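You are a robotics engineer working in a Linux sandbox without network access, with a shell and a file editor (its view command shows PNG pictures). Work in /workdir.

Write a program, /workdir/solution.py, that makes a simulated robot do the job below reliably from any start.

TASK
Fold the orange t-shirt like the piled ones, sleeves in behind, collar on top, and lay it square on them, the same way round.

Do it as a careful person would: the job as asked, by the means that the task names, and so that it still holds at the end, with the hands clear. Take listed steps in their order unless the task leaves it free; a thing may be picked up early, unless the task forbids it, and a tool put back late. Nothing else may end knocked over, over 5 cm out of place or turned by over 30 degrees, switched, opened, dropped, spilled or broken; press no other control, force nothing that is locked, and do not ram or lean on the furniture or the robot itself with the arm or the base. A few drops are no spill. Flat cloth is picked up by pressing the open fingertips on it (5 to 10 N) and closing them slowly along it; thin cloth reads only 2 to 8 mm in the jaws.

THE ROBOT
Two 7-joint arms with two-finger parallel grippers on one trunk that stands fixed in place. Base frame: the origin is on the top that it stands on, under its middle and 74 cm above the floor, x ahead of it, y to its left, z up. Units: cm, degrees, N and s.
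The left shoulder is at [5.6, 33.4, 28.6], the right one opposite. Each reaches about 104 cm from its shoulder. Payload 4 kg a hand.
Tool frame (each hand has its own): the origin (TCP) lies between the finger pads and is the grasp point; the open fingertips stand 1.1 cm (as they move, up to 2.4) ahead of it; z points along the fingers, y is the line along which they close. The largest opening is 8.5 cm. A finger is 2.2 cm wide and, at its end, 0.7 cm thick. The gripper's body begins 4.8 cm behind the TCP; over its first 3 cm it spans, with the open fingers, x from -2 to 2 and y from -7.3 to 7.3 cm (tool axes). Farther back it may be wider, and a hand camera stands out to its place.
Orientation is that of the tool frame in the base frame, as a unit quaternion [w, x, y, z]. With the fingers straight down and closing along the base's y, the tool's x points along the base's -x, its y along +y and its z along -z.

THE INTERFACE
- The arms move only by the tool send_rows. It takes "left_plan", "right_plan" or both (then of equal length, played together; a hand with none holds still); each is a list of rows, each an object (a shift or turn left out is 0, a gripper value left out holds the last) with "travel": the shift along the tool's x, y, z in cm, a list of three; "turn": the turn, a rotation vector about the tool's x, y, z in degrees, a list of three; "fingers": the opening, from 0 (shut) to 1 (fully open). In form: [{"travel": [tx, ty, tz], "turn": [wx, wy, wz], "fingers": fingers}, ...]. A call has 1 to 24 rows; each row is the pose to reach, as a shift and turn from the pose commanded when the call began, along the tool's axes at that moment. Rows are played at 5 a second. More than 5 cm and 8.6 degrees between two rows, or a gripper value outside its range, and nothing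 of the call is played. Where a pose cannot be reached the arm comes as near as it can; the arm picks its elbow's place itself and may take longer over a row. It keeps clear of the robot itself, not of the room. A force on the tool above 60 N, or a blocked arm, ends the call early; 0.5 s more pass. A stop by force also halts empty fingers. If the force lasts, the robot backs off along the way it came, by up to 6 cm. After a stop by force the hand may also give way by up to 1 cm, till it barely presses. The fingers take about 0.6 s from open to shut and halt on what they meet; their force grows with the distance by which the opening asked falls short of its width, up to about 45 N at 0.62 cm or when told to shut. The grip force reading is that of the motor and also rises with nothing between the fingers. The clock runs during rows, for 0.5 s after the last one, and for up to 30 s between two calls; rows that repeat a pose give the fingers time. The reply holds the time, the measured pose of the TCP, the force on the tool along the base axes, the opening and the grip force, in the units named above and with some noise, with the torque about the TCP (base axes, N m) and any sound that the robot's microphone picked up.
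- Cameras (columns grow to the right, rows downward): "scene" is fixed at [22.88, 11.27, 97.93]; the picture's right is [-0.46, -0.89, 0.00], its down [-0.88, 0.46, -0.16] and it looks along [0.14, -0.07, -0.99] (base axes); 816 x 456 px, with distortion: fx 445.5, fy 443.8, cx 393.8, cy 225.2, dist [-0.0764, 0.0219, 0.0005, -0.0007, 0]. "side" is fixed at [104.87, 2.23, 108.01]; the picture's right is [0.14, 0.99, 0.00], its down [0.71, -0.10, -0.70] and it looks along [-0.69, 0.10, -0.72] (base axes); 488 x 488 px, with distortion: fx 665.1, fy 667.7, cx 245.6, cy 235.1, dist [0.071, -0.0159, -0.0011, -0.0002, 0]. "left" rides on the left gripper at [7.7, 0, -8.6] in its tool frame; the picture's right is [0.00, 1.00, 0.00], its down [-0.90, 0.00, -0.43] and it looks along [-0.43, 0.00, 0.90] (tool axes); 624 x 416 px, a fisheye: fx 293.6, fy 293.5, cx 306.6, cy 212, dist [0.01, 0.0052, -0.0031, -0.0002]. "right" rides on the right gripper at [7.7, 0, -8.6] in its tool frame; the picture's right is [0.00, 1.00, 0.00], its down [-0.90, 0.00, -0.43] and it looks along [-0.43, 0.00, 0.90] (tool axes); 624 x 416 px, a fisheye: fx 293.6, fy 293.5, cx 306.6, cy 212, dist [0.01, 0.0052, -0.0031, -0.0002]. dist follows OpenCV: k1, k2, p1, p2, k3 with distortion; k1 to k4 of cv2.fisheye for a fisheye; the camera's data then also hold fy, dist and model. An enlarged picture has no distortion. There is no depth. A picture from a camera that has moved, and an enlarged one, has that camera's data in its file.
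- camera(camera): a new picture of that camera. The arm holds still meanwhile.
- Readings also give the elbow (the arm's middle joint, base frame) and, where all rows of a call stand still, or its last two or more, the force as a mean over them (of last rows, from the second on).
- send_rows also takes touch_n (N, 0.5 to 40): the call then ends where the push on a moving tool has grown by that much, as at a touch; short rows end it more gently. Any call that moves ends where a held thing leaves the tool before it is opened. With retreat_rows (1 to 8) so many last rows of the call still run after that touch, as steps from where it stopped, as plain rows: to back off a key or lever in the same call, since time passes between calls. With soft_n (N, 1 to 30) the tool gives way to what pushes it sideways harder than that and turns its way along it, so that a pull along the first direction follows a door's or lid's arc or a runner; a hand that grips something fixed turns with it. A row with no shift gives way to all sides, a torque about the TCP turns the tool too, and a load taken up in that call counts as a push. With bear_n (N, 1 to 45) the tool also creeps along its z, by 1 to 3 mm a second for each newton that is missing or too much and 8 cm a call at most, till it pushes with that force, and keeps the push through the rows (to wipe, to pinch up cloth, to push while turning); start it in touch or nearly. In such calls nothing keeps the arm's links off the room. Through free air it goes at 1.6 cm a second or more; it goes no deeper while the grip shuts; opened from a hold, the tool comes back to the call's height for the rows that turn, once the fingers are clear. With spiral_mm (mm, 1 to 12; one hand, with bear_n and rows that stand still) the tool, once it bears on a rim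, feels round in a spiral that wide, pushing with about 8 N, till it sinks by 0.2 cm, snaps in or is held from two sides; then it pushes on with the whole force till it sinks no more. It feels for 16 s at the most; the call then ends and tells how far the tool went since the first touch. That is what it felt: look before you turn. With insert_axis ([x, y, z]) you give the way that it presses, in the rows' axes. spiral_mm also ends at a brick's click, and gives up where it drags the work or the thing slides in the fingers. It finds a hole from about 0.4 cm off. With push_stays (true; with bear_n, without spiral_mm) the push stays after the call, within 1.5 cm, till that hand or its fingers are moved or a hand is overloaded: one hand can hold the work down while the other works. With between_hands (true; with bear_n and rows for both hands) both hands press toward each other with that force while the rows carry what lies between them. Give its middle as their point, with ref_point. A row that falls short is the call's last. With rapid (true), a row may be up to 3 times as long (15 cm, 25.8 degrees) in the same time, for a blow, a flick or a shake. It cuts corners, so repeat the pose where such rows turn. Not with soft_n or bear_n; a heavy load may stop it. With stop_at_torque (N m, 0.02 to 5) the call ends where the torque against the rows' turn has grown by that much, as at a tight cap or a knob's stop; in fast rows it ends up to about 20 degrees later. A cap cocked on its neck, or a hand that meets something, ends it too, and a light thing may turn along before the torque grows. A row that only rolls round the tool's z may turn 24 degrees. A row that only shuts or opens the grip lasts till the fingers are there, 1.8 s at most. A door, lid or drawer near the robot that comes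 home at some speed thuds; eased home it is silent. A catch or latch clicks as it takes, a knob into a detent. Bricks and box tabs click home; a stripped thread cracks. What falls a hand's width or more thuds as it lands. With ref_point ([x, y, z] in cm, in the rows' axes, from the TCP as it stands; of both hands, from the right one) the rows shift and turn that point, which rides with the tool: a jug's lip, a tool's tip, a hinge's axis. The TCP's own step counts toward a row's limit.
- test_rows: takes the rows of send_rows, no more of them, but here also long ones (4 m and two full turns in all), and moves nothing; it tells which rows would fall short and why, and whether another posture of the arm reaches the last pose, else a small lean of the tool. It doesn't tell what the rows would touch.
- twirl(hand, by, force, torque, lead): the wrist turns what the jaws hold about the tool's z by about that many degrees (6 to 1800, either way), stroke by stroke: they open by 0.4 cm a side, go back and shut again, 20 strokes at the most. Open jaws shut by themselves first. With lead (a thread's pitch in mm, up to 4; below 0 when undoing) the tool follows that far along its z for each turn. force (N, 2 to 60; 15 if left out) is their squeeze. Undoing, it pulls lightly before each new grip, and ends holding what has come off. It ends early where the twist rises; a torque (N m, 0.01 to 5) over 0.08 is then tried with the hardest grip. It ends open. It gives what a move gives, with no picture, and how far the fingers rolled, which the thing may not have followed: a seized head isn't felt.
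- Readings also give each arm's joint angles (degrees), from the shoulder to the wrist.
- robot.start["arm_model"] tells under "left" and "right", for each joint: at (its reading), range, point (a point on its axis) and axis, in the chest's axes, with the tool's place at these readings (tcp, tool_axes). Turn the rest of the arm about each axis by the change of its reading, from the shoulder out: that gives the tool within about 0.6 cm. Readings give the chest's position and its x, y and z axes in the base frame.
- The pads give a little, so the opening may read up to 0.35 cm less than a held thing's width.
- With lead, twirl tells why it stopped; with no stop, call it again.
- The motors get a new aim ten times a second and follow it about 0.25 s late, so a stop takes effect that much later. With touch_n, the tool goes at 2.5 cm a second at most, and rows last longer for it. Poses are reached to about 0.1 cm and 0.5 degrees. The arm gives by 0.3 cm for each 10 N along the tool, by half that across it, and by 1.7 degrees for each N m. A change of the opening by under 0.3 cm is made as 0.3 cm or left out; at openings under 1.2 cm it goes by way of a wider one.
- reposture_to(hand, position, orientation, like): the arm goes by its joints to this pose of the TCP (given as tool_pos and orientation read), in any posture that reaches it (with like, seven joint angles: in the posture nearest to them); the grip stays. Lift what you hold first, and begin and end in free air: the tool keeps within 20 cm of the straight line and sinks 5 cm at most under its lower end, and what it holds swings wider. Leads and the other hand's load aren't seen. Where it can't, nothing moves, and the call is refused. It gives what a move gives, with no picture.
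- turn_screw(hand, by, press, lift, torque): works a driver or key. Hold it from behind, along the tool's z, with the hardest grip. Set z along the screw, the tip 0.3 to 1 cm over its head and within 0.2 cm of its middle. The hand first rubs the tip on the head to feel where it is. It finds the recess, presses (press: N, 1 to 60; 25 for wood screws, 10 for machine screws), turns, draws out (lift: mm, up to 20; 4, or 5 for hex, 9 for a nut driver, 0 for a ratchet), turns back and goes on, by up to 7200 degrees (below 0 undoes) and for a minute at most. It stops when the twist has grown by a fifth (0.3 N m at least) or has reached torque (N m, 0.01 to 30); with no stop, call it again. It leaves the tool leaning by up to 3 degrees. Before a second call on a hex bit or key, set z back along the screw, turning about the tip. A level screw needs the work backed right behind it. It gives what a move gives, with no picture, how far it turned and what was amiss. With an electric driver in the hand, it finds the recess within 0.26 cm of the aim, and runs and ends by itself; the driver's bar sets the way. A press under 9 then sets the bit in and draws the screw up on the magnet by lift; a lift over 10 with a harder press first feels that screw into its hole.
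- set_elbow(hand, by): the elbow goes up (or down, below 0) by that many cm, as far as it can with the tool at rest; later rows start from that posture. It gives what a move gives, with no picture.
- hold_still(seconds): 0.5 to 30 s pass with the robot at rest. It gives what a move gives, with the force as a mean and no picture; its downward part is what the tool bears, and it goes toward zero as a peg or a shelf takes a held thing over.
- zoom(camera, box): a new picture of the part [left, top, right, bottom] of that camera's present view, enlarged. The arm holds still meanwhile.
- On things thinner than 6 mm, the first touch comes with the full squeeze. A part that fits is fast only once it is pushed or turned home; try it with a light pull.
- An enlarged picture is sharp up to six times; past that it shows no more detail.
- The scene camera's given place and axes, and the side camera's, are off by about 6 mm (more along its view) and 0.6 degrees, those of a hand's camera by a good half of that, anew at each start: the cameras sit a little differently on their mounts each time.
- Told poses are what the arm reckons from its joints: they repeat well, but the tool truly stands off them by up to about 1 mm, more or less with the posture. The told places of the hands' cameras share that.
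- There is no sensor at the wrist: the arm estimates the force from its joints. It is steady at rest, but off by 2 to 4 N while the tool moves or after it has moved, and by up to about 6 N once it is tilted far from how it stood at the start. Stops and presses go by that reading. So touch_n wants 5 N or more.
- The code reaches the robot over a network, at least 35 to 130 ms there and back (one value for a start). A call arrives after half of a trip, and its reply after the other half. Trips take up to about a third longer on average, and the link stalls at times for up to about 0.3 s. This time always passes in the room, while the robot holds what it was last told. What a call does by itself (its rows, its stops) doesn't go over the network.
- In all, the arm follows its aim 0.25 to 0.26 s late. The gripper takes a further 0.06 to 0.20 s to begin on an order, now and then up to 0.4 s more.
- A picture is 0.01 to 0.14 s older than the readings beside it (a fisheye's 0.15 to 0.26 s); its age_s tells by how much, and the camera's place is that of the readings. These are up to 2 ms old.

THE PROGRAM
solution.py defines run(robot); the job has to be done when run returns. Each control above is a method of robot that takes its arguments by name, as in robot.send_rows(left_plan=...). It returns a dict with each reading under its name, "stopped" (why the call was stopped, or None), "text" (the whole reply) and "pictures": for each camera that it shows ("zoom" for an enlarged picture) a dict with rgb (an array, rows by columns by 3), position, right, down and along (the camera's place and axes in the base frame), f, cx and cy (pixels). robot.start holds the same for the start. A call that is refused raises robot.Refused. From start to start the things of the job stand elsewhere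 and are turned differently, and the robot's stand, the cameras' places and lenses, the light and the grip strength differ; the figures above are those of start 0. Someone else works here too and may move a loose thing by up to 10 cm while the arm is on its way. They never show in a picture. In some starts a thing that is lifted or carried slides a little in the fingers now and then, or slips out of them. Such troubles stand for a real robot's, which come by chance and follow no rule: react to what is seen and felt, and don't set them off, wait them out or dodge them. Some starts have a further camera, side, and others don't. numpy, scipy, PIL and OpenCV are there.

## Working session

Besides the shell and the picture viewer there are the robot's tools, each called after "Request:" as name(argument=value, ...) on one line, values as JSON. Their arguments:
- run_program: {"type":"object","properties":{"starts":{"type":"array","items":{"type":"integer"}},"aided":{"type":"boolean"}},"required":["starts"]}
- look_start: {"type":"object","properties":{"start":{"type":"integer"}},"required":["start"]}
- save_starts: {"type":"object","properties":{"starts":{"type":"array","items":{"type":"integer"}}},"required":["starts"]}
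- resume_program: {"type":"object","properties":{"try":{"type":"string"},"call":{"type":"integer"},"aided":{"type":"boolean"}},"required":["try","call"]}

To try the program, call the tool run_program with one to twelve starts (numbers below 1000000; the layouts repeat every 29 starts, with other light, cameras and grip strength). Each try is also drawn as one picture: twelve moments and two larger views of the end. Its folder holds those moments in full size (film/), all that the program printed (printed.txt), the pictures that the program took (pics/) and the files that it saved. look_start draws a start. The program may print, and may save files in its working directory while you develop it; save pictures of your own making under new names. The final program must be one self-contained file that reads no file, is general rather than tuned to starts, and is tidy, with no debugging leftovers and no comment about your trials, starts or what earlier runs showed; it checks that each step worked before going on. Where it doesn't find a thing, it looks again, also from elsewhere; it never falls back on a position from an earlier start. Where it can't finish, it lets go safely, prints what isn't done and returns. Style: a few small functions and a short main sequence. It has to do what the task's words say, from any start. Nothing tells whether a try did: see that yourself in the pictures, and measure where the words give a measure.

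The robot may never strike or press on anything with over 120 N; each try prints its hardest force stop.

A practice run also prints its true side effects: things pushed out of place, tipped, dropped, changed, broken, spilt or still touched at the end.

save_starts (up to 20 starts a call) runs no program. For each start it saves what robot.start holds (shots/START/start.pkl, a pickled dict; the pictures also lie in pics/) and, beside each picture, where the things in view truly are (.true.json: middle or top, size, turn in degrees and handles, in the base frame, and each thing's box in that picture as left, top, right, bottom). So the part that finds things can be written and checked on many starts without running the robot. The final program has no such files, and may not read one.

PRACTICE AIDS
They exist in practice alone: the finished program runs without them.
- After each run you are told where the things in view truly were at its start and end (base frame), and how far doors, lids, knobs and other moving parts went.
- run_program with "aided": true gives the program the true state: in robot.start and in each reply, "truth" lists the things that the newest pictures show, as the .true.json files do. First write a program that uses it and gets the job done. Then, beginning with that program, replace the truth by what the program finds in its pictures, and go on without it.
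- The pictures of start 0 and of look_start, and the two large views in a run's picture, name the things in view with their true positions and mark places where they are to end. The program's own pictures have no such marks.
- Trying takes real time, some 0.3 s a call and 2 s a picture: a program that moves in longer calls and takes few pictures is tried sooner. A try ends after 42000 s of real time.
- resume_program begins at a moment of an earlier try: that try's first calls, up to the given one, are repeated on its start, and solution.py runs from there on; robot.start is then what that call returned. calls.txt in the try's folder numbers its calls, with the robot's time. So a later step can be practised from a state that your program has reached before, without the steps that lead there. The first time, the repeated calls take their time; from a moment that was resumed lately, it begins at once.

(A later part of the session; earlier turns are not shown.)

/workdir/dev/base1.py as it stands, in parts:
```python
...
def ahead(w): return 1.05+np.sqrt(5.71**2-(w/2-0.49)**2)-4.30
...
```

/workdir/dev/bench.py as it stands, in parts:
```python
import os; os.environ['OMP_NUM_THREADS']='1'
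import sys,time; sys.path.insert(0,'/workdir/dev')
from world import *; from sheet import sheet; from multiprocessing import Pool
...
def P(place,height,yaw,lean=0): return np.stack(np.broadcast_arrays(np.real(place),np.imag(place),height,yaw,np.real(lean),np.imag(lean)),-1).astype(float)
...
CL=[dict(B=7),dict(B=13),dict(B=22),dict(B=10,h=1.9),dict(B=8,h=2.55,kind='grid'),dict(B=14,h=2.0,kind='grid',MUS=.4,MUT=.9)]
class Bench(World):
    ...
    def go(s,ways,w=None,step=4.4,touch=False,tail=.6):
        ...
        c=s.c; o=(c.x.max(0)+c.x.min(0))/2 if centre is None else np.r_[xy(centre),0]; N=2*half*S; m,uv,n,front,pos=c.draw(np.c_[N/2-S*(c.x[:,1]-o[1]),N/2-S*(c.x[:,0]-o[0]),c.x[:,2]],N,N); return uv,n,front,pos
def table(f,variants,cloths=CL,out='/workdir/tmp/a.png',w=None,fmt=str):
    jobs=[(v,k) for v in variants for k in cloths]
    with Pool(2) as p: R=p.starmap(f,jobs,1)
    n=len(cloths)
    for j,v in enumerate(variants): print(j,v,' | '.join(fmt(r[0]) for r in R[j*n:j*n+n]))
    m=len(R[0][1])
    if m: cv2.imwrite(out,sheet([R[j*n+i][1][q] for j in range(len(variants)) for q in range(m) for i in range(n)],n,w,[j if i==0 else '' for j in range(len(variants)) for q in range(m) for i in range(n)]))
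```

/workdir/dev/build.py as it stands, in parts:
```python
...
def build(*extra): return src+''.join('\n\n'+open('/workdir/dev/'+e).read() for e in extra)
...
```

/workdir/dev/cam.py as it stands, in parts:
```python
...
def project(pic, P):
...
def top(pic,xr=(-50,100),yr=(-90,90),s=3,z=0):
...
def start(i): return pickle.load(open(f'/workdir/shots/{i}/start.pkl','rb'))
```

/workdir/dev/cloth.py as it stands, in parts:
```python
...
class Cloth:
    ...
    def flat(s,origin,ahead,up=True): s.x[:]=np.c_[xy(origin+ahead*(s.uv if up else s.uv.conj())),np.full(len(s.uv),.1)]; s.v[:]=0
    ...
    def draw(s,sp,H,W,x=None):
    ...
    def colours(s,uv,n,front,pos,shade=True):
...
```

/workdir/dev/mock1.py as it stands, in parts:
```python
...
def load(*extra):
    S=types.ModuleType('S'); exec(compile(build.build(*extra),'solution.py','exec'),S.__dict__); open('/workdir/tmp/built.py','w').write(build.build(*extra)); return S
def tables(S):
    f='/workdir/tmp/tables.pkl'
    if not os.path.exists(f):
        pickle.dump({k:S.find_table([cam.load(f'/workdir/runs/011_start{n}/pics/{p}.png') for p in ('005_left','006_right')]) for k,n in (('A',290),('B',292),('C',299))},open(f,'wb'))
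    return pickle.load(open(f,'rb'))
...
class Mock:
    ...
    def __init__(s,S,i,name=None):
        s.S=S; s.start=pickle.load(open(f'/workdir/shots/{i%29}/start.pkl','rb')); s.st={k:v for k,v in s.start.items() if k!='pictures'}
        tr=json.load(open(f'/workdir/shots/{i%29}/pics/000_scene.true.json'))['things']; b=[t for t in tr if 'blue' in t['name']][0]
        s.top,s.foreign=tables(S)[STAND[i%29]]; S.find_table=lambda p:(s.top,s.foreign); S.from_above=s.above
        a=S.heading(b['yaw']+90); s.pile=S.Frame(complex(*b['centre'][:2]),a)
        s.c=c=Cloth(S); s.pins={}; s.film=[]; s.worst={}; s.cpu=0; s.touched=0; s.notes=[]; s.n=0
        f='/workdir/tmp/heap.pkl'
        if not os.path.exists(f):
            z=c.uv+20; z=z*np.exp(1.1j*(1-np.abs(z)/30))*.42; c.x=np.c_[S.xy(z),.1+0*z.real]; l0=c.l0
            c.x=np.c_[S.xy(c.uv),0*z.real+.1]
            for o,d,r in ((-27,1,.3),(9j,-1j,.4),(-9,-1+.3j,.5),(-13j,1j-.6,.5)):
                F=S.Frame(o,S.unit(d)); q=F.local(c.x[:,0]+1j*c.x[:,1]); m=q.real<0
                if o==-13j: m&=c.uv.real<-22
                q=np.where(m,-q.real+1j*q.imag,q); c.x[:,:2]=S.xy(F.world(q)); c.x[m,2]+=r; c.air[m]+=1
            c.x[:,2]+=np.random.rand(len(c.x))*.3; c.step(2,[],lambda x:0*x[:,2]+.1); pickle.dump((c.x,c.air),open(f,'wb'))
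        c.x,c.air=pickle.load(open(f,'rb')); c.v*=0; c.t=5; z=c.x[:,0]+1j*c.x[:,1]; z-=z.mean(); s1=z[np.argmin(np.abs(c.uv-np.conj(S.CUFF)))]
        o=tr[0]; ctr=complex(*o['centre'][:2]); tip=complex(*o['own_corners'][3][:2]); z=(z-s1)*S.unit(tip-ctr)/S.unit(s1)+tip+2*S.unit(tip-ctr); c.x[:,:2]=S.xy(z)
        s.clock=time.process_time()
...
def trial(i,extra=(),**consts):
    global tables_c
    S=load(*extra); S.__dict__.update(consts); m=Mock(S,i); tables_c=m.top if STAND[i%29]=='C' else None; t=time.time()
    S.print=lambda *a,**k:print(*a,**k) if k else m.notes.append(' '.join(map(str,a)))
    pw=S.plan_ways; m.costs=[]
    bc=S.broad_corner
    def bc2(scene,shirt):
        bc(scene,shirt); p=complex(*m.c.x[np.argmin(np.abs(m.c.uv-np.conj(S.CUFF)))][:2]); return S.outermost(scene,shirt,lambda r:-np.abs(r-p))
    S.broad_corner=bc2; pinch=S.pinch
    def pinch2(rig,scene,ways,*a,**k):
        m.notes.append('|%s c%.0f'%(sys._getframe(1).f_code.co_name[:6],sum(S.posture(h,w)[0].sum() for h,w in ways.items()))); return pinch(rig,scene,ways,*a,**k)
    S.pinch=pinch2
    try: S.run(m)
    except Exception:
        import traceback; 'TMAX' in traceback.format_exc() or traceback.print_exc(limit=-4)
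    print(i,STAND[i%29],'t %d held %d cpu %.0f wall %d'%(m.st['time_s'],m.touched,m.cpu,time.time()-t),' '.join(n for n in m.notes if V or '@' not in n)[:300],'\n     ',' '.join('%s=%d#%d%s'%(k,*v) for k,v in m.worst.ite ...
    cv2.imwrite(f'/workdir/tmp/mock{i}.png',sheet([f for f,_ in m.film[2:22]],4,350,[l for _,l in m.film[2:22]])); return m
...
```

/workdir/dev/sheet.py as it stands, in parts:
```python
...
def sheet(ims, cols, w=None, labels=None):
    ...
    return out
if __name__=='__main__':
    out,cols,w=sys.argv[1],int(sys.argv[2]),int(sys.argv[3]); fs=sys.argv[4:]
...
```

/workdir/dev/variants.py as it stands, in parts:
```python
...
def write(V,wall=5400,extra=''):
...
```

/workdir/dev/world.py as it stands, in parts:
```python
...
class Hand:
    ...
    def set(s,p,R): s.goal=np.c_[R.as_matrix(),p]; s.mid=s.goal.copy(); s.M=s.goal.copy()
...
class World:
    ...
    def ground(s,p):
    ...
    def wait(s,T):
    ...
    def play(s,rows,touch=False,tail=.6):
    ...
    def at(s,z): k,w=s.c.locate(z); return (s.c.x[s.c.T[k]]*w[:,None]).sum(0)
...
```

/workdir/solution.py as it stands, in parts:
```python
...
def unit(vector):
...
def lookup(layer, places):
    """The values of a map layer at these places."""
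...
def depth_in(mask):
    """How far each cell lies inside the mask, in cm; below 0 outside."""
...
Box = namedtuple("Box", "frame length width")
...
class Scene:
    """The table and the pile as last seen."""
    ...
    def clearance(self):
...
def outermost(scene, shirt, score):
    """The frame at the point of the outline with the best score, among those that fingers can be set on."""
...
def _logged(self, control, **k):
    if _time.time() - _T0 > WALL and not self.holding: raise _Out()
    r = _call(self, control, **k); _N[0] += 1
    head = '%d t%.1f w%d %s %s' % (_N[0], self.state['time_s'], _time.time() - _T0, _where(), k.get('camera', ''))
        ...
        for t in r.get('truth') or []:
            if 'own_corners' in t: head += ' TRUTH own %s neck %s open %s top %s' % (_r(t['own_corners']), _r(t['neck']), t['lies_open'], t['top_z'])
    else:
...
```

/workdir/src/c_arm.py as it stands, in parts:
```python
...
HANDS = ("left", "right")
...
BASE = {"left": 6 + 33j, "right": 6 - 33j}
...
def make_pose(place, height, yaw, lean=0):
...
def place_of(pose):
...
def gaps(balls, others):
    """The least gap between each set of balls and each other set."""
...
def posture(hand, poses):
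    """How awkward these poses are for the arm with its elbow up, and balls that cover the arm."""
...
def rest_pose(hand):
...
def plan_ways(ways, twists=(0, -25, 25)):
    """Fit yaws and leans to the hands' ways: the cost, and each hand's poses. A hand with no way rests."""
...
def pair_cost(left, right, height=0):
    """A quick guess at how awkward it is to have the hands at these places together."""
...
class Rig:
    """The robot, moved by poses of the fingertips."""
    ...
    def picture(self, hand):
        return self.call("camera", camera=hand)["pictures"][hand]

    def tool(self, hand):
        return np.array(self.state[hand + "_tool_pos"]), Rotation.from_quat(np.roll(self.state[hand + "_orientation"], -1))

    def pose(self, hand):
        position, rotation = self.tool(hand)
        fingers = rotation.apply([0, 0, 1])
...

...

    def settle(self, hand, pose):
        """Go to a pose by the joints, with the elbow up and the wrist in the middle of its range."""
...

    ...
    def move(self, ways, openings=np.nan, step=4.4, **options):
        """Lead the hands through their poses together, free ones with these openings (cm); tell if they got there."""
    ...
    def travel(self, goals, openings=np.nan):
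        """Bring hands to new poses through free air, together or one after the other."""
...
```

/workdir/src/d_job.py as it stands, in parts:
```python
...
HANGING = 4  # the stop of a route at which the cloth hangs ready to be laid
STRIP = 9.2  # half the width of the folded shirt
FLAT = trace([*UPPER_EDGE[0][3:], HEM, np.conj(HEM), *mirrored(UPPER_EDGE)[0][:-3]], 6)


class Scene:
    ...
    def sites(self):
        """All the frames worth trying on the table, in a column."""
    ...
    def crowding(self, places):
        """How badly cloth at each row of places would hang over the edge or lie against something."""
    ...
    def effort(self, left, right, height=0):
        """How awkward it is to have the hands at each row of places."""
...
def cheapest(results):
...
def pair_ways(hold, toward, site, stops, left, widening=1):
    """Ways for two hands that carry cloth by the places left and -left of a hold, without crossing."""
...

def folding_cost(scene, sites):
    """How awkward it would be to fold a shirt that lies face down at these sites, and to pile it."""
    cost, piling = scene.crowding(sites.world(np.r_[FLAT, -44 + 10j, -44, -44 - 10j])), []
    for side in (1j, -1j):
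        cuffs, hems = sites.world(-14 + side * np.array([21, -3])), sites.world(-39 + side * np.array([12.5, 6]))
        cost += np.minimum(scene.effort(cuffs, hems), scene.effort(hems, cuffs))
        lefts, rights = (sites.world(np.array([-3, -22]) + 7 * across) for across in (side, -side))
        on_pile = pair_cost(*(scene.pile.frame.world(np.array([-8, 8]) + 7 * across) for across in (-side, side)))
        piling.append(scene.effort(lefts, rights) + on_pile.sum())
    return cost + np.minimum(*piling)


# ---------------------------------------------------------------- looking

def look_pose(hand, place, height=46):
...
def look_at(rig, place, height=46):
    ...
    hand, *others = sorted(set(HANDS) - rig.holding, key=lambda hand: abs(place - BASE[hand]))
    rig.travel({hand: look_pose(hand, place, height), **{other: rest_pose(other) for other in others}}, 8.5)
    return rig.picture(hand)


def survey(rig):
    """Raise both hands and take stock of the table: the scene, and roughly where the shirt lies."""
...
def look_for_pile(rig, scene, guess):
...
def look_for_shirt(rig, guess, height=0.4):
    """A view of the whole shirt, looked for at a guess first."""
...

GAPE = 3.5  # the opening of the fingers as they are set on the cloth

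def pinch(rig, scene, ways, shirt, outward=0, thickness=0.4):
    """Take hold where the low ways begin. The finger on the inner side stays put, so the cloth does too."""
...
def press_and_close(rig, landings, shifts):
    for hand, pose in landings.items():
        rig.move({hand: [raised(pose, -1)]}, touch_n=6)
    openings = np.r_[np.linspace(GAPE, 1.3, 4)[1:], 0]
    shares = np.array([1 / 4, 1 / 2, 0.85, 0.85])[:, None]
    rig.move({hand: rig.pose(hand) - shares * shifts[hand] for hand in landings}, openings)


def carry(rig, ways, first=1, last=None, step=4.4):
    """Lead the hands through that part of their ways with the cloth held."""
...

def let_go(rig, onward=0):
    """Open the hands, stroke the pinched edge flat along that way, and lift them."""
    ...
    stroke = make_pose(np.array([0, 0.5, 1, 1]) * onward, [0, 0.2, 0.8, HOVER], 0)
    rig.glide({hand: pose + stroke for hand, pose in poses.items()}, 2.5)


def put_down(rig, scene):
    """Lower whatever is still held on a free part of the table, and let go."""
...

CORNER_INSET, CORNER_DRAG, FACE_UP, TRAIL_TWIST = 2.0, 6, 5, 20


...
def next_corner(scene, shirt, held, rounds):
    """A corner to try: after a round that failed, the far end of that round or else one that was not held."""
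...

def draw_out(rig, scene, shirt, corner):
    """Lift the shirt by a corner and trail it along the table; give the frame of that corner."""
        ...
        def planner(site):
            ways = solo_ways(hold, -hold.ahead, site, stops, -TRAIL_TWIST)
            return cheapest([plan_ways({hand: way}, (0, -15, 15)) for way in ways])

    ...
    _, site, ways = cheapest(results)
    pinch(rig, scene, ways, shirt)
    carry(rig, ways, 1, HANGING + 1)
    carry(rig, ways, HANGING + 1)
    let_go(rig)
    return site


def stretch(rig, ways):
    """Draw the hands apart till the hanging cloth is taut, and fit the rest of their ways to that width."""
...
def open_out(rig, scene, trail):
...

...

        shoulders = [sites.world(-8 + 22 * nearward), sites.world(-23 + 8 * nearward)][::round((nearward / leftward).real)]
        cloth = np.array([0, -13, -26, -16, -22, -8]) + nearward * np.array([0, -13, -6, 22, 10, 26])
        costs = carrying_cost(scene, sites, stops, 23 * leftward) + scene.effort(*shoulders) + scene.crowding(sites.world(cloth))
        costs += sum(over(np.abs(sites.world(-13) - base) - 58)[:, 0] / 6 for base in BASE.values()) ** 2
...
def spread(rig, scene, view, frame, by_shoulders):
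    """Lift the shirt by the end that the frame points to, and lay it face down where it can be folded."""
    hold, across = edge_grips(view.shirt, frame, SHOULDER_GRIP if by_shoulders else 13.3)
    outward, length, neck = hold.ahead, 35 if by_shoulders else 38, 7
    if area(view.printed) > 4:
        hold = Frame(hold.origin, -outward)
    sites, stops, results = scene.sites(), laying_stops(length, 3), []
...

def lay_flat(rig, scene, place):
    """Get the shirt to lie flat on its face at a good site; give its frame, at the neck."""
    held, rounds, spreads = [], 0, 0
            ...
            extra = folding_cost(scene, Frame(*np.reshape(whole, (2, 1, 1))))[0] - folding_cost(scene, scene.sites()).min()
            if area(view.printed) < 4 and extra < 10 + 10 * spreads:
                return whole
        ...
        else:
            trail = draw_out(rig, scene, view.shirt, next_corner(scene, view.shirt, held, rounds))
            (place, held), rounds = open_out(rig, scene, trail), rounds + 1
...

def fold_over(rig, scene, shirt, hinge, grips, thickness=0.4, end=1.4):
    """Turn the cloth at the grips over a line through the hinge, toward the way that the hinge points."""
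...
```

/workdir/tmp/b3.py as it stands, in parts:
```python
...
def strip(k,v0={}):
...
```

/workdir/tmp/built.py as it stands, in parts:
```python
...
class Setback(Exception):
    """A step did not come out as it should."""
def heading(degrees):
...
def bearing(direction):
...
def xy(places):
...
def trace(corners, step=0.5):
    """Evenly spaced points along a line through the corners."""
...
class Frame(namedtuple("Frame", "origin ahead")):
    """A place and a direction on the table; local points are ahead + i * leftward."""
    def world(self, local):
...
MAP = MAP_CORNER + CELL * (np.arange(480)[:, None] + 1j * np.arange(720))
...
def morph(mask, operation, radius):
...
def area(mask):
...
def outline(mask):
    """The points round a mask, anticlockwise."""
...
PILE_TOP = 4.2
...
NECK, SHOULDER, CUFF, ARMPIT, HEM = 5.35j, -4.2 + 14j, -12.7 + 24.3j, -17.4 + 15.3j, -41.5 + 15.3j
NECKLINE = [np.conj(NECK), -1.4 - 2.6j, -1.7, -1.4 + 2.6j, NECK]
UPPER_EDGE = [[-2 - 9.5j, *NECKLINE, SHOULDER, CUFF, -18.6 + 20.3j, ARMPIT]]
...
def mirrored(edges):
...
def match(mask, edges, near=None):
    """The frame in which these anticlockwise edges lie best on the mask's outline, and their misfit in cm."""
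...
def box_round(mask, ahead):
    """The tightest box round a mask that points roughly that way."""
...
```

```bash
cd /workdir; cp src/d_job.py tmp/d_job_A.py; python3 - <<'EOF'
import re
s=open('src/d_job.py').read()

s=s.replace('''STRIP = 9.2  # half the width of the folded shirt
FLAT = trace([*UPPER_EDGE[0][3:], HEM, np.conj(HEM), *mirrored(UPPER_EDGE)[0][:-3]], 6)
''','''FOLD, STRIP = 8.4, 9.2  # how far from its middle the shirt is pinched to tuck a side under, and where that fold ends up
COLLAR_END, WAIST, HEM_END = -3.9, -23.3, -39.5  # where along its length it is pinched
BODY = trace([-1.7, NECK, SHOULDER, HEM, np.conj(HEM), np.conj(SHOULDER), np.conj(NECK), -1.7], 7)
SLEEVES = np.array([-9 + 19j, -15 + 22j, -9 - 19j, -15 - 22j])
''')

a=s.index('def folding_cost'); b=s.index('# ---------------------------------------------------------------- looking')
s=s[:a]+'''def folding_cost(scene, sites):
    """How awkward it would be to fold a shirt that lies at these sites, and to pile it."""
    collars, hems = (sites.world(end + FOLD * np.array([1j, -1j])) for end in (COLLAR_END, HEM_END))
    tucking = np.minimum(scene.effort(collars, hems), scene.effort(hems, collars))
    piling = np.minimum(*(scene.effort(sites.world(WAIST + left), sites.world(WAIST - left))
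                          + pair_cost(*(scene.pile.frame.world(np.array([-9, 9]) + at) for at in (left, -left))).sum()
                          for left in (7j, -7j)))
    return tucking + piling + scene.crowding(sites.world(BODY)) + 0.2 * scene.crowding(sites.world(SLEEVES))


'''+s[b:]

s=s.replace('''    rig.travel({hand: look_pose(hand, place, height), **{other: rest_pose(other) for other in others}}, 8.5)
    return rig.picture(hand)
''','''    goals = {hand: look_pose(hand, place, height), **{other: rest_pose(other) for other in others}}
    rig.travel(goals, 8.5)
    for twisted in filter(rig.twisted, goals):
        rig.settle(twisted, goals[twisted])
    return rig.picture(hand)
''')

s=s.replace('GAPE = 3.5  #','GAPE = 3  #')
s=s.replace('''    openings = np.r_[np.linspace(GAPE, 1.3, 4)[1:], 0]
    shares = np.array([1 / 4, 1 / 2, 0.85, 0.85])[:, None]
    rig.move({hand: rig.pose(hand) - shares * shifts[hand] for hand in landings}, openings)
''','''    openings, shares = np.r_[np.linspace(GAPE, 1.3, 4)[1:], 0, 0], np.array([0.2, 0.4, 0.6, 0.85, 0.85])[:, None]
    rubs = {hand: make_pose(RUB * np.array([1, -0.5, 0.5, -0.5, 0.5]) * heading(pose[3]), 0, 0) for hand, pose in landings.items()}
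    rig.move({hand: rig.pose(hand) - shares * shifts[hand] + rubs[hand] for hand in landings}, openings)
''')
s=s.replace('''GAPE = 3  # the opening of the fingers as they are set on the cloth
''','''GAPE, RUB, PRESS = 3, 0.34, 6  # the opening of the fingers as they are set on the cloth
''').replace('touch_n=6','touch_n=PRESS')
s=s.replace('''def let_go(rig, onward=0):''','''def let_go(rig, onward=0, opening=2.5):''').replace('''for hand, pose in poses.items()}, 2.5)''','''for hand, pose in poses.items()}, opening)''')

s=s.replace('''CORNER_INSET, CORNER_DRAG, FACE_UP, TRAIL_TWIST = 2.0, 6, 5, 20
''','''CORNER_INSET, CORNER_DRAG, FACE_UP = 2.0, 6, -3
TWISTS = (50, -40, 140)  # how far the hanging shirt is turned before it is trailed, round by round
''')
s=s.replace('def draw_out(rig, scene, shirt, corner):','def draw_out(rig, scene, shirt, corner, twist):').replace('stops, -TRAIL_TWIST)','stops, twist)')
s=s.replace('''        cloth = np.array([0, -13, -26, -16, -22, -8]) + nearward * np.array([0, -13, -6, 22, 10, 26])
''','''        cloth = np.r_[np.add.outer([0, -14, -28], [-12j, 0, 12j]).ravel(), np.add.outer([0, -14], [-23j, 23j]).ravel()]
''')
s=s.replace('''    pinch(rig, scene, ways, shirt)
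    carry(rig, ways, 1, HANGING + 1)
    ways = stretch(rig, ways)
''','''    pinch(rig, scene, ways, shirt)
    if rig.state[min(ways, key=lambda hand: abs(place_of(ways[hand][0]) - far.origin)) + "_grip_width"] > TWO_LAYERS:
        let_go(rig)
        return trail.world(-20), []
    carry(rig, ways, 1, HANGING + 1)
    ways = stretch(rig, ways)
''')
s=s.replace('''TWISTS = (50''','''TWO_LAYERS = 0.6
TWISTS = (50''')
s=s.replace('''and lay it face down where''','''and lay it face up where''').replace('''    if area(view.printed) > 4:
        hold''','''    if area(view.printed) < 1.5:
        hold''')
s=s.replace('lie flat on its face at','lie flat, face up, at').replace('if area(view.printed) < 4 and extra','if area(view.printed) > 10 and extra')
s=s.replace('next_corner(scene, view.shirt, held, rounds))','next_corner(scene, view.shirt, held, rounds), TWISTS[rounds % 3])')

a=s.index('def fold_over')
s=s[:a]+'''def shape(left, right):
    """The edges that show of a shirt that is that wide to either side of its middle."""
    return [[-1.3 - 8j, *NECKLINE, -1.3 + 8j], [HEM.real + 17 + 1j * left, HEM.real + 1j * left, HEM.real - 1j * right, HEM.real + 17 - 1j * right]]


def tuck(rig, scene, shirt, frame, side, drag):
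    """Lift one fold line till the side beyond it hangs free, and lay the line back with that side underneath."""
    outward = 1j * side * frame.ahead
    local = frame.local(MAP[shirt])
    line = local.real[np.abs(local.imag - side * (FOLD - 1)) < 1]
    ends = min(np.percentile(line, 99.5) - 2.7, COLLAR_END + 1), line.min() + 2
    inward, heights = np.array([0, 4.2, 14, 7, -drag]), [0, 10.4, 16, 8, 1.2]
    ways = [make_pose(frame.world(end + 1j * side * FOLD) - inward * outward, heights, bearing(frame.ahead)) for end in ends]
    _, ways = cheapest([plan_ways(dict(zip(order, ways)), (0, -12, 12)) for order in (HANDS, HANDS[::-1])])
    pinch(rig, scene, ways, shirt)
    carry(rig, ways, 1, 3)
    carry(rig, ways, 3, step=3)
    let_go(rig, STROKE * outward)


STROKE = 2.5


def tuck_sides(rig, scene, frame):
    """Tuck both sides under, sleeves and all, till nothing stands out; give the strip's mask and box."""
    widths = {1: HEM.imag, -1: HEM.imag}
    for tucks_left in (4, 3, 2, 1, 0):
        shirt = look_for_shirt(rig, frame.world(-20), 0.6).shirt
        frame, misfit = match(shirt, shape(*widths.values()), frame)
        across = frame.local(MAP[morph(shirt, cv2.MORPH_OPEN, 0.5)]).imag
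        standing_out = [side for side in widths if (side * across).max() > STRIP + 2]
        if not standing_out:
            return shirt, box_round(shirt, frame.ahead)
        if misfit > 1.6 or not tucks_left:
            raise Setback("the sides did not go under")
        side = max(standing_out, key=widths.get)
        tuck(rig, scene, shirt, frame, side, 1 * (widths[-side] > STRIP))
        widths[side] = STRIP


WAIST_INSET, SLACK, LAST, END = 2.3, 1.5, -9.5, 2.4


def pile_up(rig, scene, shirt, strip):
    """Lift the strip by its waist, so that it hangs doubled, and lay it on the pile with the collar half on top."""
    pile = look_for_pile(rig, scene, scene.pile.frame.origin).frame
    waist = strip.length / 2 + WAIST
    local = strip.frame.local(MAP[shirt])
    low, high = np.percentile(local.imag[np.abs(local.real - waist) < 2], [1, 99])
    hold, across = Frame(strip.frame.world(waist + 0.5j * (low + high)), strip.frame.ahead), (high - low) / 2 - WAIST_INSET
    stops = LAST + (1 - WAIST) * np.array([1, 1, 0.5, 0]), PILE_TOP + np.array([2 - WAIST, -1 - WAIST, (END - 1 - WAIST) / 2, END])
    narrowing = 1 - SLACK / across * np.r_[0, np.ones(len(stops[0]) + 2), 0][:, None]
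    plans = []
    for left in (1j * across, -1j * across):
        ways = pair_ways(hold, 0, pile, stops, left)
        middle = (ways["left"] + ways["right"]) / 2
        plans.append(plan_ways({hand: middle + (way - middle) * narrowing for hand, way in ways.items()}))
    _, ways = cheapest(plans)
    pinch(rig, scene, ways, shirt, 0, 1.2)
    carry(rig, ways, 1, HANGING + 1)
    carry(rig, ways, HANGING + 1, step=2.5)
    let_go(rig, 0, 3.5)


def misplacement(rig, scene):
    """How far the edges of the shirt lie from those of the pile, in cm."""
    pile = scene.pile
    local = xy(pile.frame.local(outline(look_for_shirt(rig, pile.frame.origin, PILE_TOP + 1).shirt)))
    return np.abs(np.r_[local.max(0), -local.min(0)] - np.tile(pile[1:], 2) / 2).max()


def run(robot):
    rig = Rig(robot)
    scene, place = survey(rig)
    for _ in range(4):
        try:
            frame = lay_flat(rig, scene, place)
            pile_up(rig, scene, *tuck_sides(rig, scene, frame))
            print("off by %.1f" % misplacement(rig, scene))
            return
        except Setback as setback:
            print(setback)
            put_down(rig, scene)
'''
open('src/d_job.py','w').write(s)
c=open('src/c_arm.py').read()
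c=c.replace('''    def settle(self''','''    def twisted(self, hand):
        """Whether the elbow has swung far from its place, or the wrist has flipped."""
        joints = self.state[hand + "_joint angles"]
        return abs(joints[2]) > 45 or joints[5] < 0

    def settle(self''')
open('src/c_arm.py','w').write(c)
EOF
for s in 9 12 5 20 24 10; do echo == $s; grep -v '^   ' runs/013_start$s/log.txt | grep 'look_at/travel' | sed -E 's/^([0-9]+) .* \| ([lr]) .* q(\[[^]]*\]) \| ([lr]) .* q(\[[^]]*\]).*/\1 \2\3 \4\5/' | cut -c1-100; done
```

```text
== 9
5 l[2,-6,10,83,1,102,-1] r[23,-18,-14,88,-6,100,11]
7 l[24,-20,-13,88,-6,108,13] r[2,-6,10,83,1,103,-1]
22 l[-29,-14,-27,85,-10,96,14] r[2,-5,11,83,1,103,-1]
39 l[-21,3,-62,74,3,93,-2] r[1,-5,10,83,1,102,-2]
51 l[-2,-24,-23,89,168,-109,-153] r[-0,-5,9,82,1,103,-0]
53 l[-72,-14,-59,80,163,-97,-159] r[-2,-5,7,83,0,102,-0]
55 l[-105,-19,-61,81,163,-107,-151] r[25,28,-11,38,6,102,-3]
70 l[-107,-20,-62,81,162,-108,-150] r[-6,-1,-24,76,-1,93,1]
87 l[-79,-26,-69,74,146,-104,-144] r[-99,-16,-61,82,-15,106,25]
99 l[-40,-32,-30,88,159,-118,-125] r[-73,-7,-52,81,-6,103,10]
101 l[-65,-23,-55,81,152,-102,-145] r[-75,-8,-53,81,-6,103,11]
== 12
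5 l[-1,-5,8,83,1,103,-1] r[19,-19,-10,88,-4,106,9]
7 l[28,-18,-20,87,-9,100,15] r[0,-5,10,83,1,103,-0]
20 l[31,-18,-18,88,-8,100,13] r[92,-29,56,83,25,111,-40]
22 l[15,-6,4,81,0,93,-0] r[92,-28,57,84,25,111,-39]
36 l[7,-6,14,83,1,103,-2] r[35,6,21,69,-3,93,3]
53 l[6,-10,-21,83,-5,94,6] r[40,-8,41,84,5,103,-8]
69 l[-56,-18,-56,80,-22,99,27] r[72,-17,58,83,15,105,-21]
71 l[-58,-17,-58,80,-21,98,26] r[72,-18,56,84,15,105,-22]
84 l[-75,-28,-55,80,-34,106,41] r[68,-16,56,84,13,105,-20]
86 l[-74,-28,-54,80,-34,106,42] r[68,-15,56,84,13,105,-19]
99 l[-61,-20,-58,80,-24,100,29] r[54,-12,49,84,9,103,-13]
101 l[-61,-19,-61,79,-24,99,28] r[54,-11,50,83,9,104,-12]
114 l[-52,-28,-36,87,-25,108,42] r[92,-28,56,84,25,111,-40]
116 l[-72,-7,-51,81,-6,103,10] r[104,-24,29,89,16,105,-29]
== 5
5 l[8,-17,1,88,0,98,-0] r[2,-5,11,83,1,102,-1]
7 l[-2,-5,7,82,1,103,-1] r[19,-13,-12,86,-3,95,5]
21 l[-8,-5,2,82,0,103,0] r[22,-1,-16,77,-0,93,0]
38 l[-15,-5,-4,82,-1,103,1] r[30,4,-18,71,2,93,-2]
53 l[-8,-5,2,82,0,103,0] r[26,-1,-11,76,-0,93,0]
70 l[-8,-5,2,82,0,102,0] r[33,5,-16,70,1,93,-1]
87 l[-25,-5,-12,82,-1,103,2] r[-0,-10,-37,82,-8,94,11]
103 l[-18,-5,-8,82,-0,103,0] r[11,-13,-18,86,-6,95,8]
105 l[-18,-5,-7,82,-0,103,1] r[12,-12,-19,85,-6,94,8]
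== 20
5 l[12,-18,-3,88,-1,101,2] r[4,-5,12,82,1,103,-1]
7 l[2,-5,10,83,1,103,-2] r[11,-16,-4,88,-1,99,2]
22 l[2,-5,10,83,1,103,-1] r[-18,-12,-36,83,-10,95,14]
39 l[24,-7,29,83,3,103,-5] r[-53,-25,-24,88,-12,113,34]
55 l[35,-8,37,83,5,103,-7] r[-54,-27,-41,86,-28,105,40]
71 l[11,-6,18,83,2,103,-2] r[26,-12,-8,86,-3,95,4]
73 l[11,-6,18,83,2,102,-2] r[26,-13,-8,86,-3,95,4]
86 l[33,-7,37,84,4,103,-6] r[22,-13,-10,86,-3,95,5]
99 l[60,-13,52,83,11,104,-16] r[24,-16,-7,87,-2,97,4]
111 l[75,7,38,100,-5,74,56] r[14,-14,13,88,-9,100,10]
112 l[56,-11,51,83,9,104,-13] r[22,-16,-7,88,-3,97,5]
== 24
5 l[-2,2,14,73,-0,93,1] r[3,-6,11,83,1,102,-2]
7 l[25,-5,-19,80,-2,93,2] r[3,-5,11,82,1,103,-1]
22 l[34,-5,-6,80,-1,93,1] r[3,-6,11,83,1,102,-1]
39 l[3,-15,-10,87,-4,96,6] r[8,-5,16,83,1,103,-2]
54 l[44,2,5,73,-0,93,1] r[8,-6,16,83,2,102,-2]
70 l[45,-5,-2,80,0,93,0] r[3,-5,11,82,1,103,-2]
84 l[44,-5,3,80,0,93,-0] r[6,-6,14,83,1,103,-2]
101 l[27,-5,-8,80,-1,93,1] r[8,-5,16,83,1,103,-1]
== 10
5 l[-4,-2,10,78,0,93,-1] r[-0,-5,9,83,1,103,-1]
7 l[27,-10,-24,83,-5,94,7] r[-0,-5,8,82,1,103,-1]
22 l[17,1,-27,74,1,93,-0] r[-0,-5,8,83,1,102,-1]
39 l[-22,-17,-24,87,-10,97,16] r[7,-6,14,83,1,103,-2]
41 l[-21,-19,-22,88,-10,101,18] r[7,-6,14,83,2,103,-2]
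43 l[-21,-19,-22,87,-10,101,18] r[7,-6,14,83,2,102,-2]
58 l[24,1,-19,74,0,93,0] r[6,-6,14,83,1,102,-2]
75 l[-29,-18,-27,87,-13,98,19] r[13,-6,20,83,2,103,-3]
91 l[-19,-8,-42,80,-8,94,10] r[11,-6,18,83,2,103,-3]
107 l[-35,-21,-46,84,-22,100,30] r[4,-5,12,82,1,103,-1]
```

```bash
cd /workdir; sed -i 's/abs(joints\[2\]) > 45/abs(joints[2]) > 33/' src/c_arm.py; cat > dev/mock.py <<'EOF'
"""Runs the built program on the local cloth world."""
import os; os.environ['OMP_NUM_THREADS']='1'; os.environ['OPENBLAS_NUM_THREADS']='1'
import sys,pickle,json,time,types,numpy as np,cv2
sys.path.insert(0,'/workdir/dev'); cv2.setNumThreads(1)
from scipy.spatial.transform import Rotation as Rot
from multiprocessing import Pool
import cam,build,bench
from bench import Bench,P,CL,HANDS,xy,heading
from sheet import sheet
STAND={**{i:'A' for i in (0,1,3,7,8,10,11,13,14,16,17,19,24,28)},**{i:'B' for i in (2,4,5,6,15,18,20,21,22,23,25,26,27)},9:'C',12:'C'}
def load(*extra):
    S=types.ModuleType('S'); exec(compile(build.build(*extra),'solution.py','exec'),S.__dict__); return S
def heap(k,seed):
    f='/workdir/tmp/heap_%s_%d.pkl'%(''.join(c for c in str(k) if c.isalnum()),seed)
    if not os.path.exists(f):
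        b=Bench(**k); b.posts=[]; b.c.flat(0,1,True); rng=np.random.default_rng(seed); g=-15+20.5j
        b.pinch({'left':P(g,0,rng.uniform(-40,40))}); y=b.p['left'][3]; j=lambda:complex(*rng.normal(size=2))*4
        b.go({'left':P(np.array([g-8j,-15,-15+j(),-15+j(),-15+j(),-15,-15+16j]),[30,58,45,33,22,14,1.5],y+np.array([0,1,2,3,3,3,3])*rng.uniform(-40,40))})
        b.go({'left':b.p['left']+P(0,np.array([0,10]),0)},3); b.wait(1); pickle.dump(b.c.x.copy(),open(f,'wb'))
    return pickle.load(open(f,'rb'))
class Out(BaseException): pass
class Mock:
    class Refused(Exception): pass
    def __init__(s,S,i,k,layers,begin):
        s.S=S; s.start=pickle.load(open(f'/workdir/shots/{i%29}/start.pkl','rb')); s.st={a:v for a,v in s.start.items() if a!='pictures'}
        tr=json.load(open(f'/workdir/shots/{i%29}/pics/000_scene.true.json'))['things']; b=[t for t in tr if 'blue' in t['name']][0]
        s.top,s.foreign=pickle.load(open('/workdir/tmp/tables.pkl','rb'))[STAND[i%29]]; S.find_table=lambda p:(s.top,s.foreign); S.from_above=s.above
        s.w=w=Bench(layers=layers,**k); w.pile=(complex(*b['centre'][:2]),heading(b['yaw']+90)); s.pile=S.Frame(*w.pile); D=S.depth_in(s.top); w.top=lambda z:S.lookup(D,z); w.wall=73 if STAND[i%29]=='C' else None
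        o=tr[0]; ctr=complex(*o['centre'][:2]); tip=complex(*o['own_corners'][3][:2]); c=w.c
        c.x[:]=heap(k,i%4); z=c.x[:,0]+1j*c.x[:,1]; z-=z.mean(); s1=complex(*w.at(-15+22j)[:2])-complex(*c.x[:,:2].mean(0)); c.x[:,:2]=xy((z-s1)*S.unit(tip-ctr)/S.unit(s1)+tip+2*S.unit(tip-ctr))
        if begin=='flat':
            sc=S.Scene([]); sc.pile=S.Box(s.pile,22,18); sc.clear=sc.clearance(); T=sc.sites(); j=S.folding_cost(sc,T).argmin(); c.flat(T.origin[j,0],T.ahead[j,0],True)
        c.x[:,2]+=4.2*np.array([w.ground(p)>0 for p in c.x]); w.wait(1)
        for h in HANDS: s.st[h+'_joint angles']=[0,0,0,90,0,90,0]
        s.film=[]; s.worst={}; s.cpu=0; s.notes=[]; s.n=0; s.clock=time.process_time()
    def R(s,h): return Rot.from_quat(np.roll(s.st[h+'_orientation'],-1))
    def begin(s):
        d=time.process_time()-s.clock; s.cpu+=d; s.w.wait(min(d,2)); s.st['stopped']=None; s.n+=1
        if s.w.t>s.TMAX: raise Out()
    def end(s,**k):
        for h,H in s.w.h.items():
            s.st[h+'_tool_pos']=list(H.goal[:,3]); s.st[h+'_orientation']=list(np.roll(Rot.from_matrix(H.goal[:,:3]).as_quat(),1)); s.st[h+'_grip_width']=min(.05+.3*H.layers,1) if H.grab else H.w
        s.st['time_s']=s.w.t; s.clock=time.process_time(); return dict(s.st,text='',**k)
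    def reposture_to(s,hand,position,orientation,like=None):
        s.begin(); s.w.h[hand].set(np.array(position),Rot.from_quat(np.roll(orientation,-1))); s.w.t+=8; return s.end()
    def hold_still(s,seconds): s.begin(); s.w.wait(seconds); return s.end()
    def audit(s,goal):
        S=s.S; B={}; st=dict(s.st)
        for h,(p,R,_) in goal.items(): st[h+'_tool_pos']=p; st[h+'_orientation']=np.roll(R.as_quat(),1)
        for h in S.HANDS:
            r=S.Rig.__new__(S.Rig); r.state=st; r.yaw=s.rig.yaw; r.yaw={h:S.bearing(complex(*st[h+'_tool_pos'][:2])-S.BASE[h])}; Q=r.pose(h); k,B[h]=S.posture(h,Q); s.note('strain',k[0],(h,Q.round()))
            if s.w.wall: s.note('wall',B[h][0,:10,0].max()+3,h)
        s.note('clash',-S.gaps(B['left'],B['right'])[0,0],'')
    def where(s):
        f=sys._getframe(1); st=[]
        while f:
            if f.f_code.co_filename=='solution.py' and f.f_code.co_name not in ('call','move','run','lay_flat','picture'): st.append(f.f_code.co_name[:6])
            f=f.f_back
        return st[::-1]
    def note(s,k,v,what):
        if v<={'strain':8,'wall':70,'clash':-1}[k]: return
        k=k[0]+':'+'/'.join(s.where()[-3:])
        if v>s.worst.get(k,(-99,))[0]: s.worst[k]=(round(float(v)),s.n,what if isinstance(what,str) else what[0][0]+str(what[1].astype(int).tolist()).replace(' ',''))
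    def send_rows(s,left_plan=None,right_plan=None,touch_n=None,bear_n=None,**k):
        s.begin(); plans={h:p for h,p in (('left',left_plan),('right',right_plan)) if p}; json.dumps(plans)
        assert len({len(p) for p in plans.values()})==1 and all(len(p)<=24 for p in plans.values())
        base={h:(np.array(s.st[h+'_tool_pos']),s.R(h)) for h in plans}; last=dict(base); R_=[]
        for rows in zip(*plans.values()):
            goal={}
            for h,r in zip(plans,rows):
                p0,R0=base[h]; p=p0+R0.apply(r['travel']); R=R0*Rot.from_rotvec(r['turn'],degrees=True); a,Ra=last[h]; last[h]=p,R
                assert np.linalg.norm(p-a)<=5 and np.degrees((Ra.inv()*R).magnitude())<=8.6,(p-a,np.degrees((Ra.inv()*R).magnitude())); assert 0<=r.get('fingers',0)<=1
                goal[h]=(p,R,r['fingers']*8.5 if 'fingers' in r else None)
            R_.append(goal); touch_n or s.audit(goal)
        had={h for h,H in s.w.h.items() if H.grab}
        if s.w.play(R_,bool(touch_n)): s.st['stopped']='touch'
        for h,H in s.w.h.items():
            if H.grab and h not in had: s.notes.append('%s@%s'%(h[0],str(np.unique(np.round(H.grab[4]/5)*5)[:3]).replace(' ','').replace('.','')))
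        return s.end()
    def camera(s,camera):
        s.begin()
        if camera in ('scene','side'): return s.end(pictures={})
        R=s.R(camera); pic={k:v for k,v in s.start['pictures'][camera].items() if k!='rgb'}
        pic.update(position=np.array(s.st[camera+'_tool_pos'])+R.apply([7.7,0,-8.6]),right=R.apply([0,1,0]),down=R.apply([-.902,0,-.431]),along=R.apply([-.431,0,.902]),x=s.w.c.x.copy())
        if pic['position'][2]>35 and (not s.film or np.abs(s.lastx-pic['x']).max()>1.5): s.shot(); s.lastx=pic['x']
        s.end(); return dict(pictures={camera:pic},text='',stopped=None)
    def shot(s):
        pic=dict(position=np.array([30,0,3000.]),x=s.w.c.x); im=s.above(pic,0,False)[...,::-1]
        o=(s.w.c.x.max(0)+s.w.c.x.min(0))/2; r,c=int(np.clip((o[0]+20)*4,140,340)),int(np.clip((o[1]+90)*4,140,580))
        s.film.append((im[r-140:r+140,c-140:c+140][::-1,::-1].copy(),'%d %s'%(s.n,s.op)))
    op=''
    def above(s,pic,height,clip=True):
        S=s.S; im=np.where(s.top[...,None],np.uint8([190,165,120]),np.uint8([150,135,115])); C=pic['position']; c=s.w.c
        def px(Q): q=C+(Q-C)*((C[2]-height)/np.maximum(C[2]-Q[...,2:],1)); return (q[...,1::-1]-[-90,-20])*4
        shape=s.pile.world(np.array([-11.2-9.2j,-11.2+9.2j,9.5+9.2j,11.2+5.3j,9.3+2j,9.3-2j,11.2-5.3j,9.5-9.2j])); cv2.fillPoly(im,[np.rint(4*px(np.c_[xy(shape),np.full(8,3.)])).astype(np.int32)],(50,100,170),shift=2)
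        x=pic['x']; m,uv,n,front,pos=c.draw(np.c_[px(x),x[:,2]],480,720,x); col=c.colours(uv,n,front,pos); ok=(pos[:,2]>-1)|~s.top[m]; col=np.where(ok[:,None],col,im[m]); im[m]=col
        Z=np.zeros(m.shape,np.float32); Z[m]=pos[:,2]; ao=np.clip(cv2.dilate(Z,np.ones((3,3)))-Z,0,1.2)*m; im=im*(1-.4*ao/1.2)[...,None]
        if clip:
            p=cam.project(pic,np.dstack([S.MAP.real,S.MAP.imag,np.full(S.MAP.shape,height)])[::2,::2]); ok=(p[...,0]>0)&(p[...,0]<624)&(p[...,1]>0)&(p[...,1]<416)&~((p[...,1]>290)&(np.abs(p[...,0]-307)<190))
            im=im*ok.repeat(2,0).repeat(2,1)[...,None]
        return im.astype(np.uint8)
    def score(s):
        b=s.w; uv,n,front,pos=b.heights(); q=(pos[:,0]+1j*pos[:,1]-b.pile[0])/b.pile[1]
        e=np.array([q.real.max()-11.45,-q.real.min()-11.45,q.imag.max()-9.45,-q.imag.min()-9.45]); top=front&(uv.real>-27)&(np.abs(uv.imag)<12)
        if top.sum()<10: return 'BAD none'
        lo,hi=np.percentile(q.imag[top],[1,99]); st=max(lo-q.imag.min(),q.imag.max()-hi); neck=(complex(*b.at(-1.7)[:2])-b.pile[0])/b.pile[1]
        ok=np.abs(e).max()<2.5 and abs(np.ptp(q.real)-22.9)<2.5 and abs(np.ptp(q.imag)-18.9)<2.5 and st<1.6 and abs(neck.imag)<2.5 and top.mean()>.85
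        return '%s z%.1f L%.1f W%.1f s%.1f e%s top%.2f'%('GOOD' if ok else 'BAD',pos[:,2].max()-4.2,np.ptp(q.real),np.ptp(q.imag),st,str(e.round(1).tolist()).replace(' ',''),top.mean())
def trial(i,kw):
    kw=dict(kw); V=kw.pop('V',0); k=CL[kw.pop('cloth',i%len(CL))]; layers=kw.pop('layers','all'); begin=kw.pop('begin',''); Mock.TMAX=kw.pop('TMAX',450); extra=kw.pop('extra',())
    S=load(*extra); S.__dict__.update(kw); m=Mock(S,i,k,layers,begin); t=time.time()
    S.print=lambda *a,**k:print(*a,**k) if k else m.notes.append('<'+' '.join(map(str,a))+'>')
    bc=S.broad_corner
    def bc2(scene,shirt):
        if m.n>20: return bc(scene,shirt)
        p=complex(*m.w.at(-15+22j)[:2]); return S.outermost(scene,shirt,lambda r:-np.abs(r-p))
    S.broad_corner=bc2; pinch=S.pinch; init=S.Rig.__init__
    def init2(r,robot): init(r,robot); m.rig=r
    S.Rig.__init__=init2
    def pinch2(rig,scene,ways,*a,**k):
        m.op=sys._getframe(1).f_code.co_name[:6]; m.notes.append('|%s c%.0f'%(m.op,sum(S.posture(h,w)[0].sum() for h,w in ways.items()))); return pinch(rig,scene,ways,*a,**k)
    S.pinch=pinch2
    try: S.run(m)
    except Out: m.notes.append('<TMAX>')
    except Exception:
        import traceback; traceback.print_exc(limit=-4)
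    m.shot(); pickle.dump(m.film,open(f'/workdir/tmp/film{i}.pkl','wb'))
    print(i,STAND[i%29],m.score(),'t%d act%d cpu%.0f wall%d'%(m.w.t,m.w.active,m.cpu,time.time()-t),' '.join(n for n in m.notes if V or '@' not in n)[:400],('\n      '+' '.join('%s=%d#%d%s'%(k,*v) for k,v in m.worst.items())) if m.worst else '',flush=True)
def show(ids,cols=10,w=150,out='/workdir/tmp/a.png'):
    ims,labs=[],[]
    for i in ids:
        F=pickle.load(open(f'/workdir/tmp/film{i}.pkl','rb'))[:-1]; F=F+[(F[0][0]*0,'')]*(-len(F)%cols)
        ims+=[f for f,_ in F]; labs+=[('%d:'%i if j==0 else '')+l.split(' ')[-1] for j,(_,l) in enumerate(F)]
    cv2.imwrite(out,sheet(ims,cols,w,labs))
if __name__=='__main__':
    os.chdir('/workdir/tmp'); kw={a.split('=')[0]:eval(a.split('=',1)[1]) for a in sys.argv[1:] if '=' in a}; ids=[int(a) for a in sys.argv[1:] if '=' not in a]; cols=kw.pop('cols',10)
    with Pool(2,maxtasksperchild=1) as p: p.starmap(trial,[(i,kw) for i in ids],1)
    show(ids,cols,1500//cols)
EOF
cat dev/sheet.py; time python3 dev/mock.py 0 2 9 21 "begin='flat'" V=1 cols=5 TMAX=200
```

```text
import sys, cv2, numpy as np
def sheet(ims, cols, w=None, labels=None):
    if w: ims=[cv2.resize(i,(w,int(i.shape[0]*w/i.shape[1])),interpolation=cv2.INTER_AREA) for i in ims]
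    H=max(i.shape[0] for i in ims); W=max(i.shape[1] for i in ims)
    rows=(len(ims)+cols-1)//cols
    out=np.zeros((rows*H,cols*W,3),np.uint8)
    for k,i in enumerate(ims):
        r,c=divmod(k,cols); out[r*H:r*H+i.shape[0],c*W:c*W+i.shape[1]]=i
        if labels: cv2.putText(out,str(labels[k]),(c*W+4,r*H+16),0,0.55,(0,0,0),3); cv2.putText(out,str(labels[k]),(c*W+4,r*H+16),0,0.55,(0,255,255),1)
    return out
if __name__=='__main__':
    out,cols,w=sys.argv[1],int(sys.argv[2]),int(sys.argv[3]); fs=sys.argv[4:]
    cv2.imwrite(out,sheet([cv2.imread(f) for f in fs],cols,w,[f.split('/')[-1][:-4] if 'shots' not in f else f.split('/')[1] for f in fs]))
2 B BAD z5.0 L25.0 W21.0 s1.3 e[0.7,1.4,-0.8,3.0] top0.96 t96 act36 cpu2 wall12 |tuck c0 l@[-5+5j-5+10j] r@[-40+5j-40+10j] |tuck c0 l@[-5-10j-5-5j] r@[-40-10j-40-5j] |pile_u c11 l@[-25-15j-25-10j-25-5j] r@[-25+5j-25+10j-25+15j] <off by 2.3> 
      s:pile_u/carry=111#45l[17,15,21,-231,-29,-28]
0 A GOOD z5.2 L24.8 W19.1 s1.3 e[0.2,1.7,-0.8,1.0] top0.91 t92 act38 cpu2 wall14 |tuck c0 l@[-40+5j-40+10j] r@[-5+5j-5+10j] |tuck c0 l@[-40-10j] r@[-5-10j-5-5j] |pile_u c13 l@[-25-15j-25-10j-25-5j] r@[-25+5j-25+10j-25+15j] <off by 1.9> 
      c:pile_u/pinch/travel=0#37 c:pile_u/pinch=0#40 c:pile_u/pinch/press_=0#43 c:pile_u/carry=-1#44 s:pile_u/carry=8#46r[41,24,13,3,14,32]
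21 B BAD z3.7 L24.5 W22.0 s1.2 e[-0.3,1.9,2.0,1.1] top0.99 t95 act37 cpu2 wall22 |tuck c0 l@[-5+5j-5+10j] r@[-40+5j-40+10j] |tuck c0 l@[-5-10j-5-5j] r@[-40-10j-40-5j] |pile_u c9 l@[-25-15j-25-10j-25-5j] r@[-25+5j-25+10j-25+15j] <off by 2.0> 
      s:pile_u/pinch/travel=8#37l[39,-28,13,34,-25,-17] s:pile_u/carry=118#44l[12,9,30,-249,-40,-26]
9 C BAD z4.1 L23.9 W25.3 s5.4 e[0.3,0.7,2.3,4.1] top0.85 t92 act37 cpu2 wall24 |tuck c0 l@[-5+5j-5+10j] r@[-40+5j-40+10j] |tuck c0 l@[-5-10j-5-5j] r@[-40-10j-40-5j] |pile_u c6 l@[-25-15j-25-10j-25-5j] r@[-25+5j-25+10j-25+15j] <off by 3.3> 
      c:pile_u/pinch/travel=0#37 c:pile_u/pinch=-1#40
real	0m45.427s
user	1m28.263s
sys	0m0.893s
```

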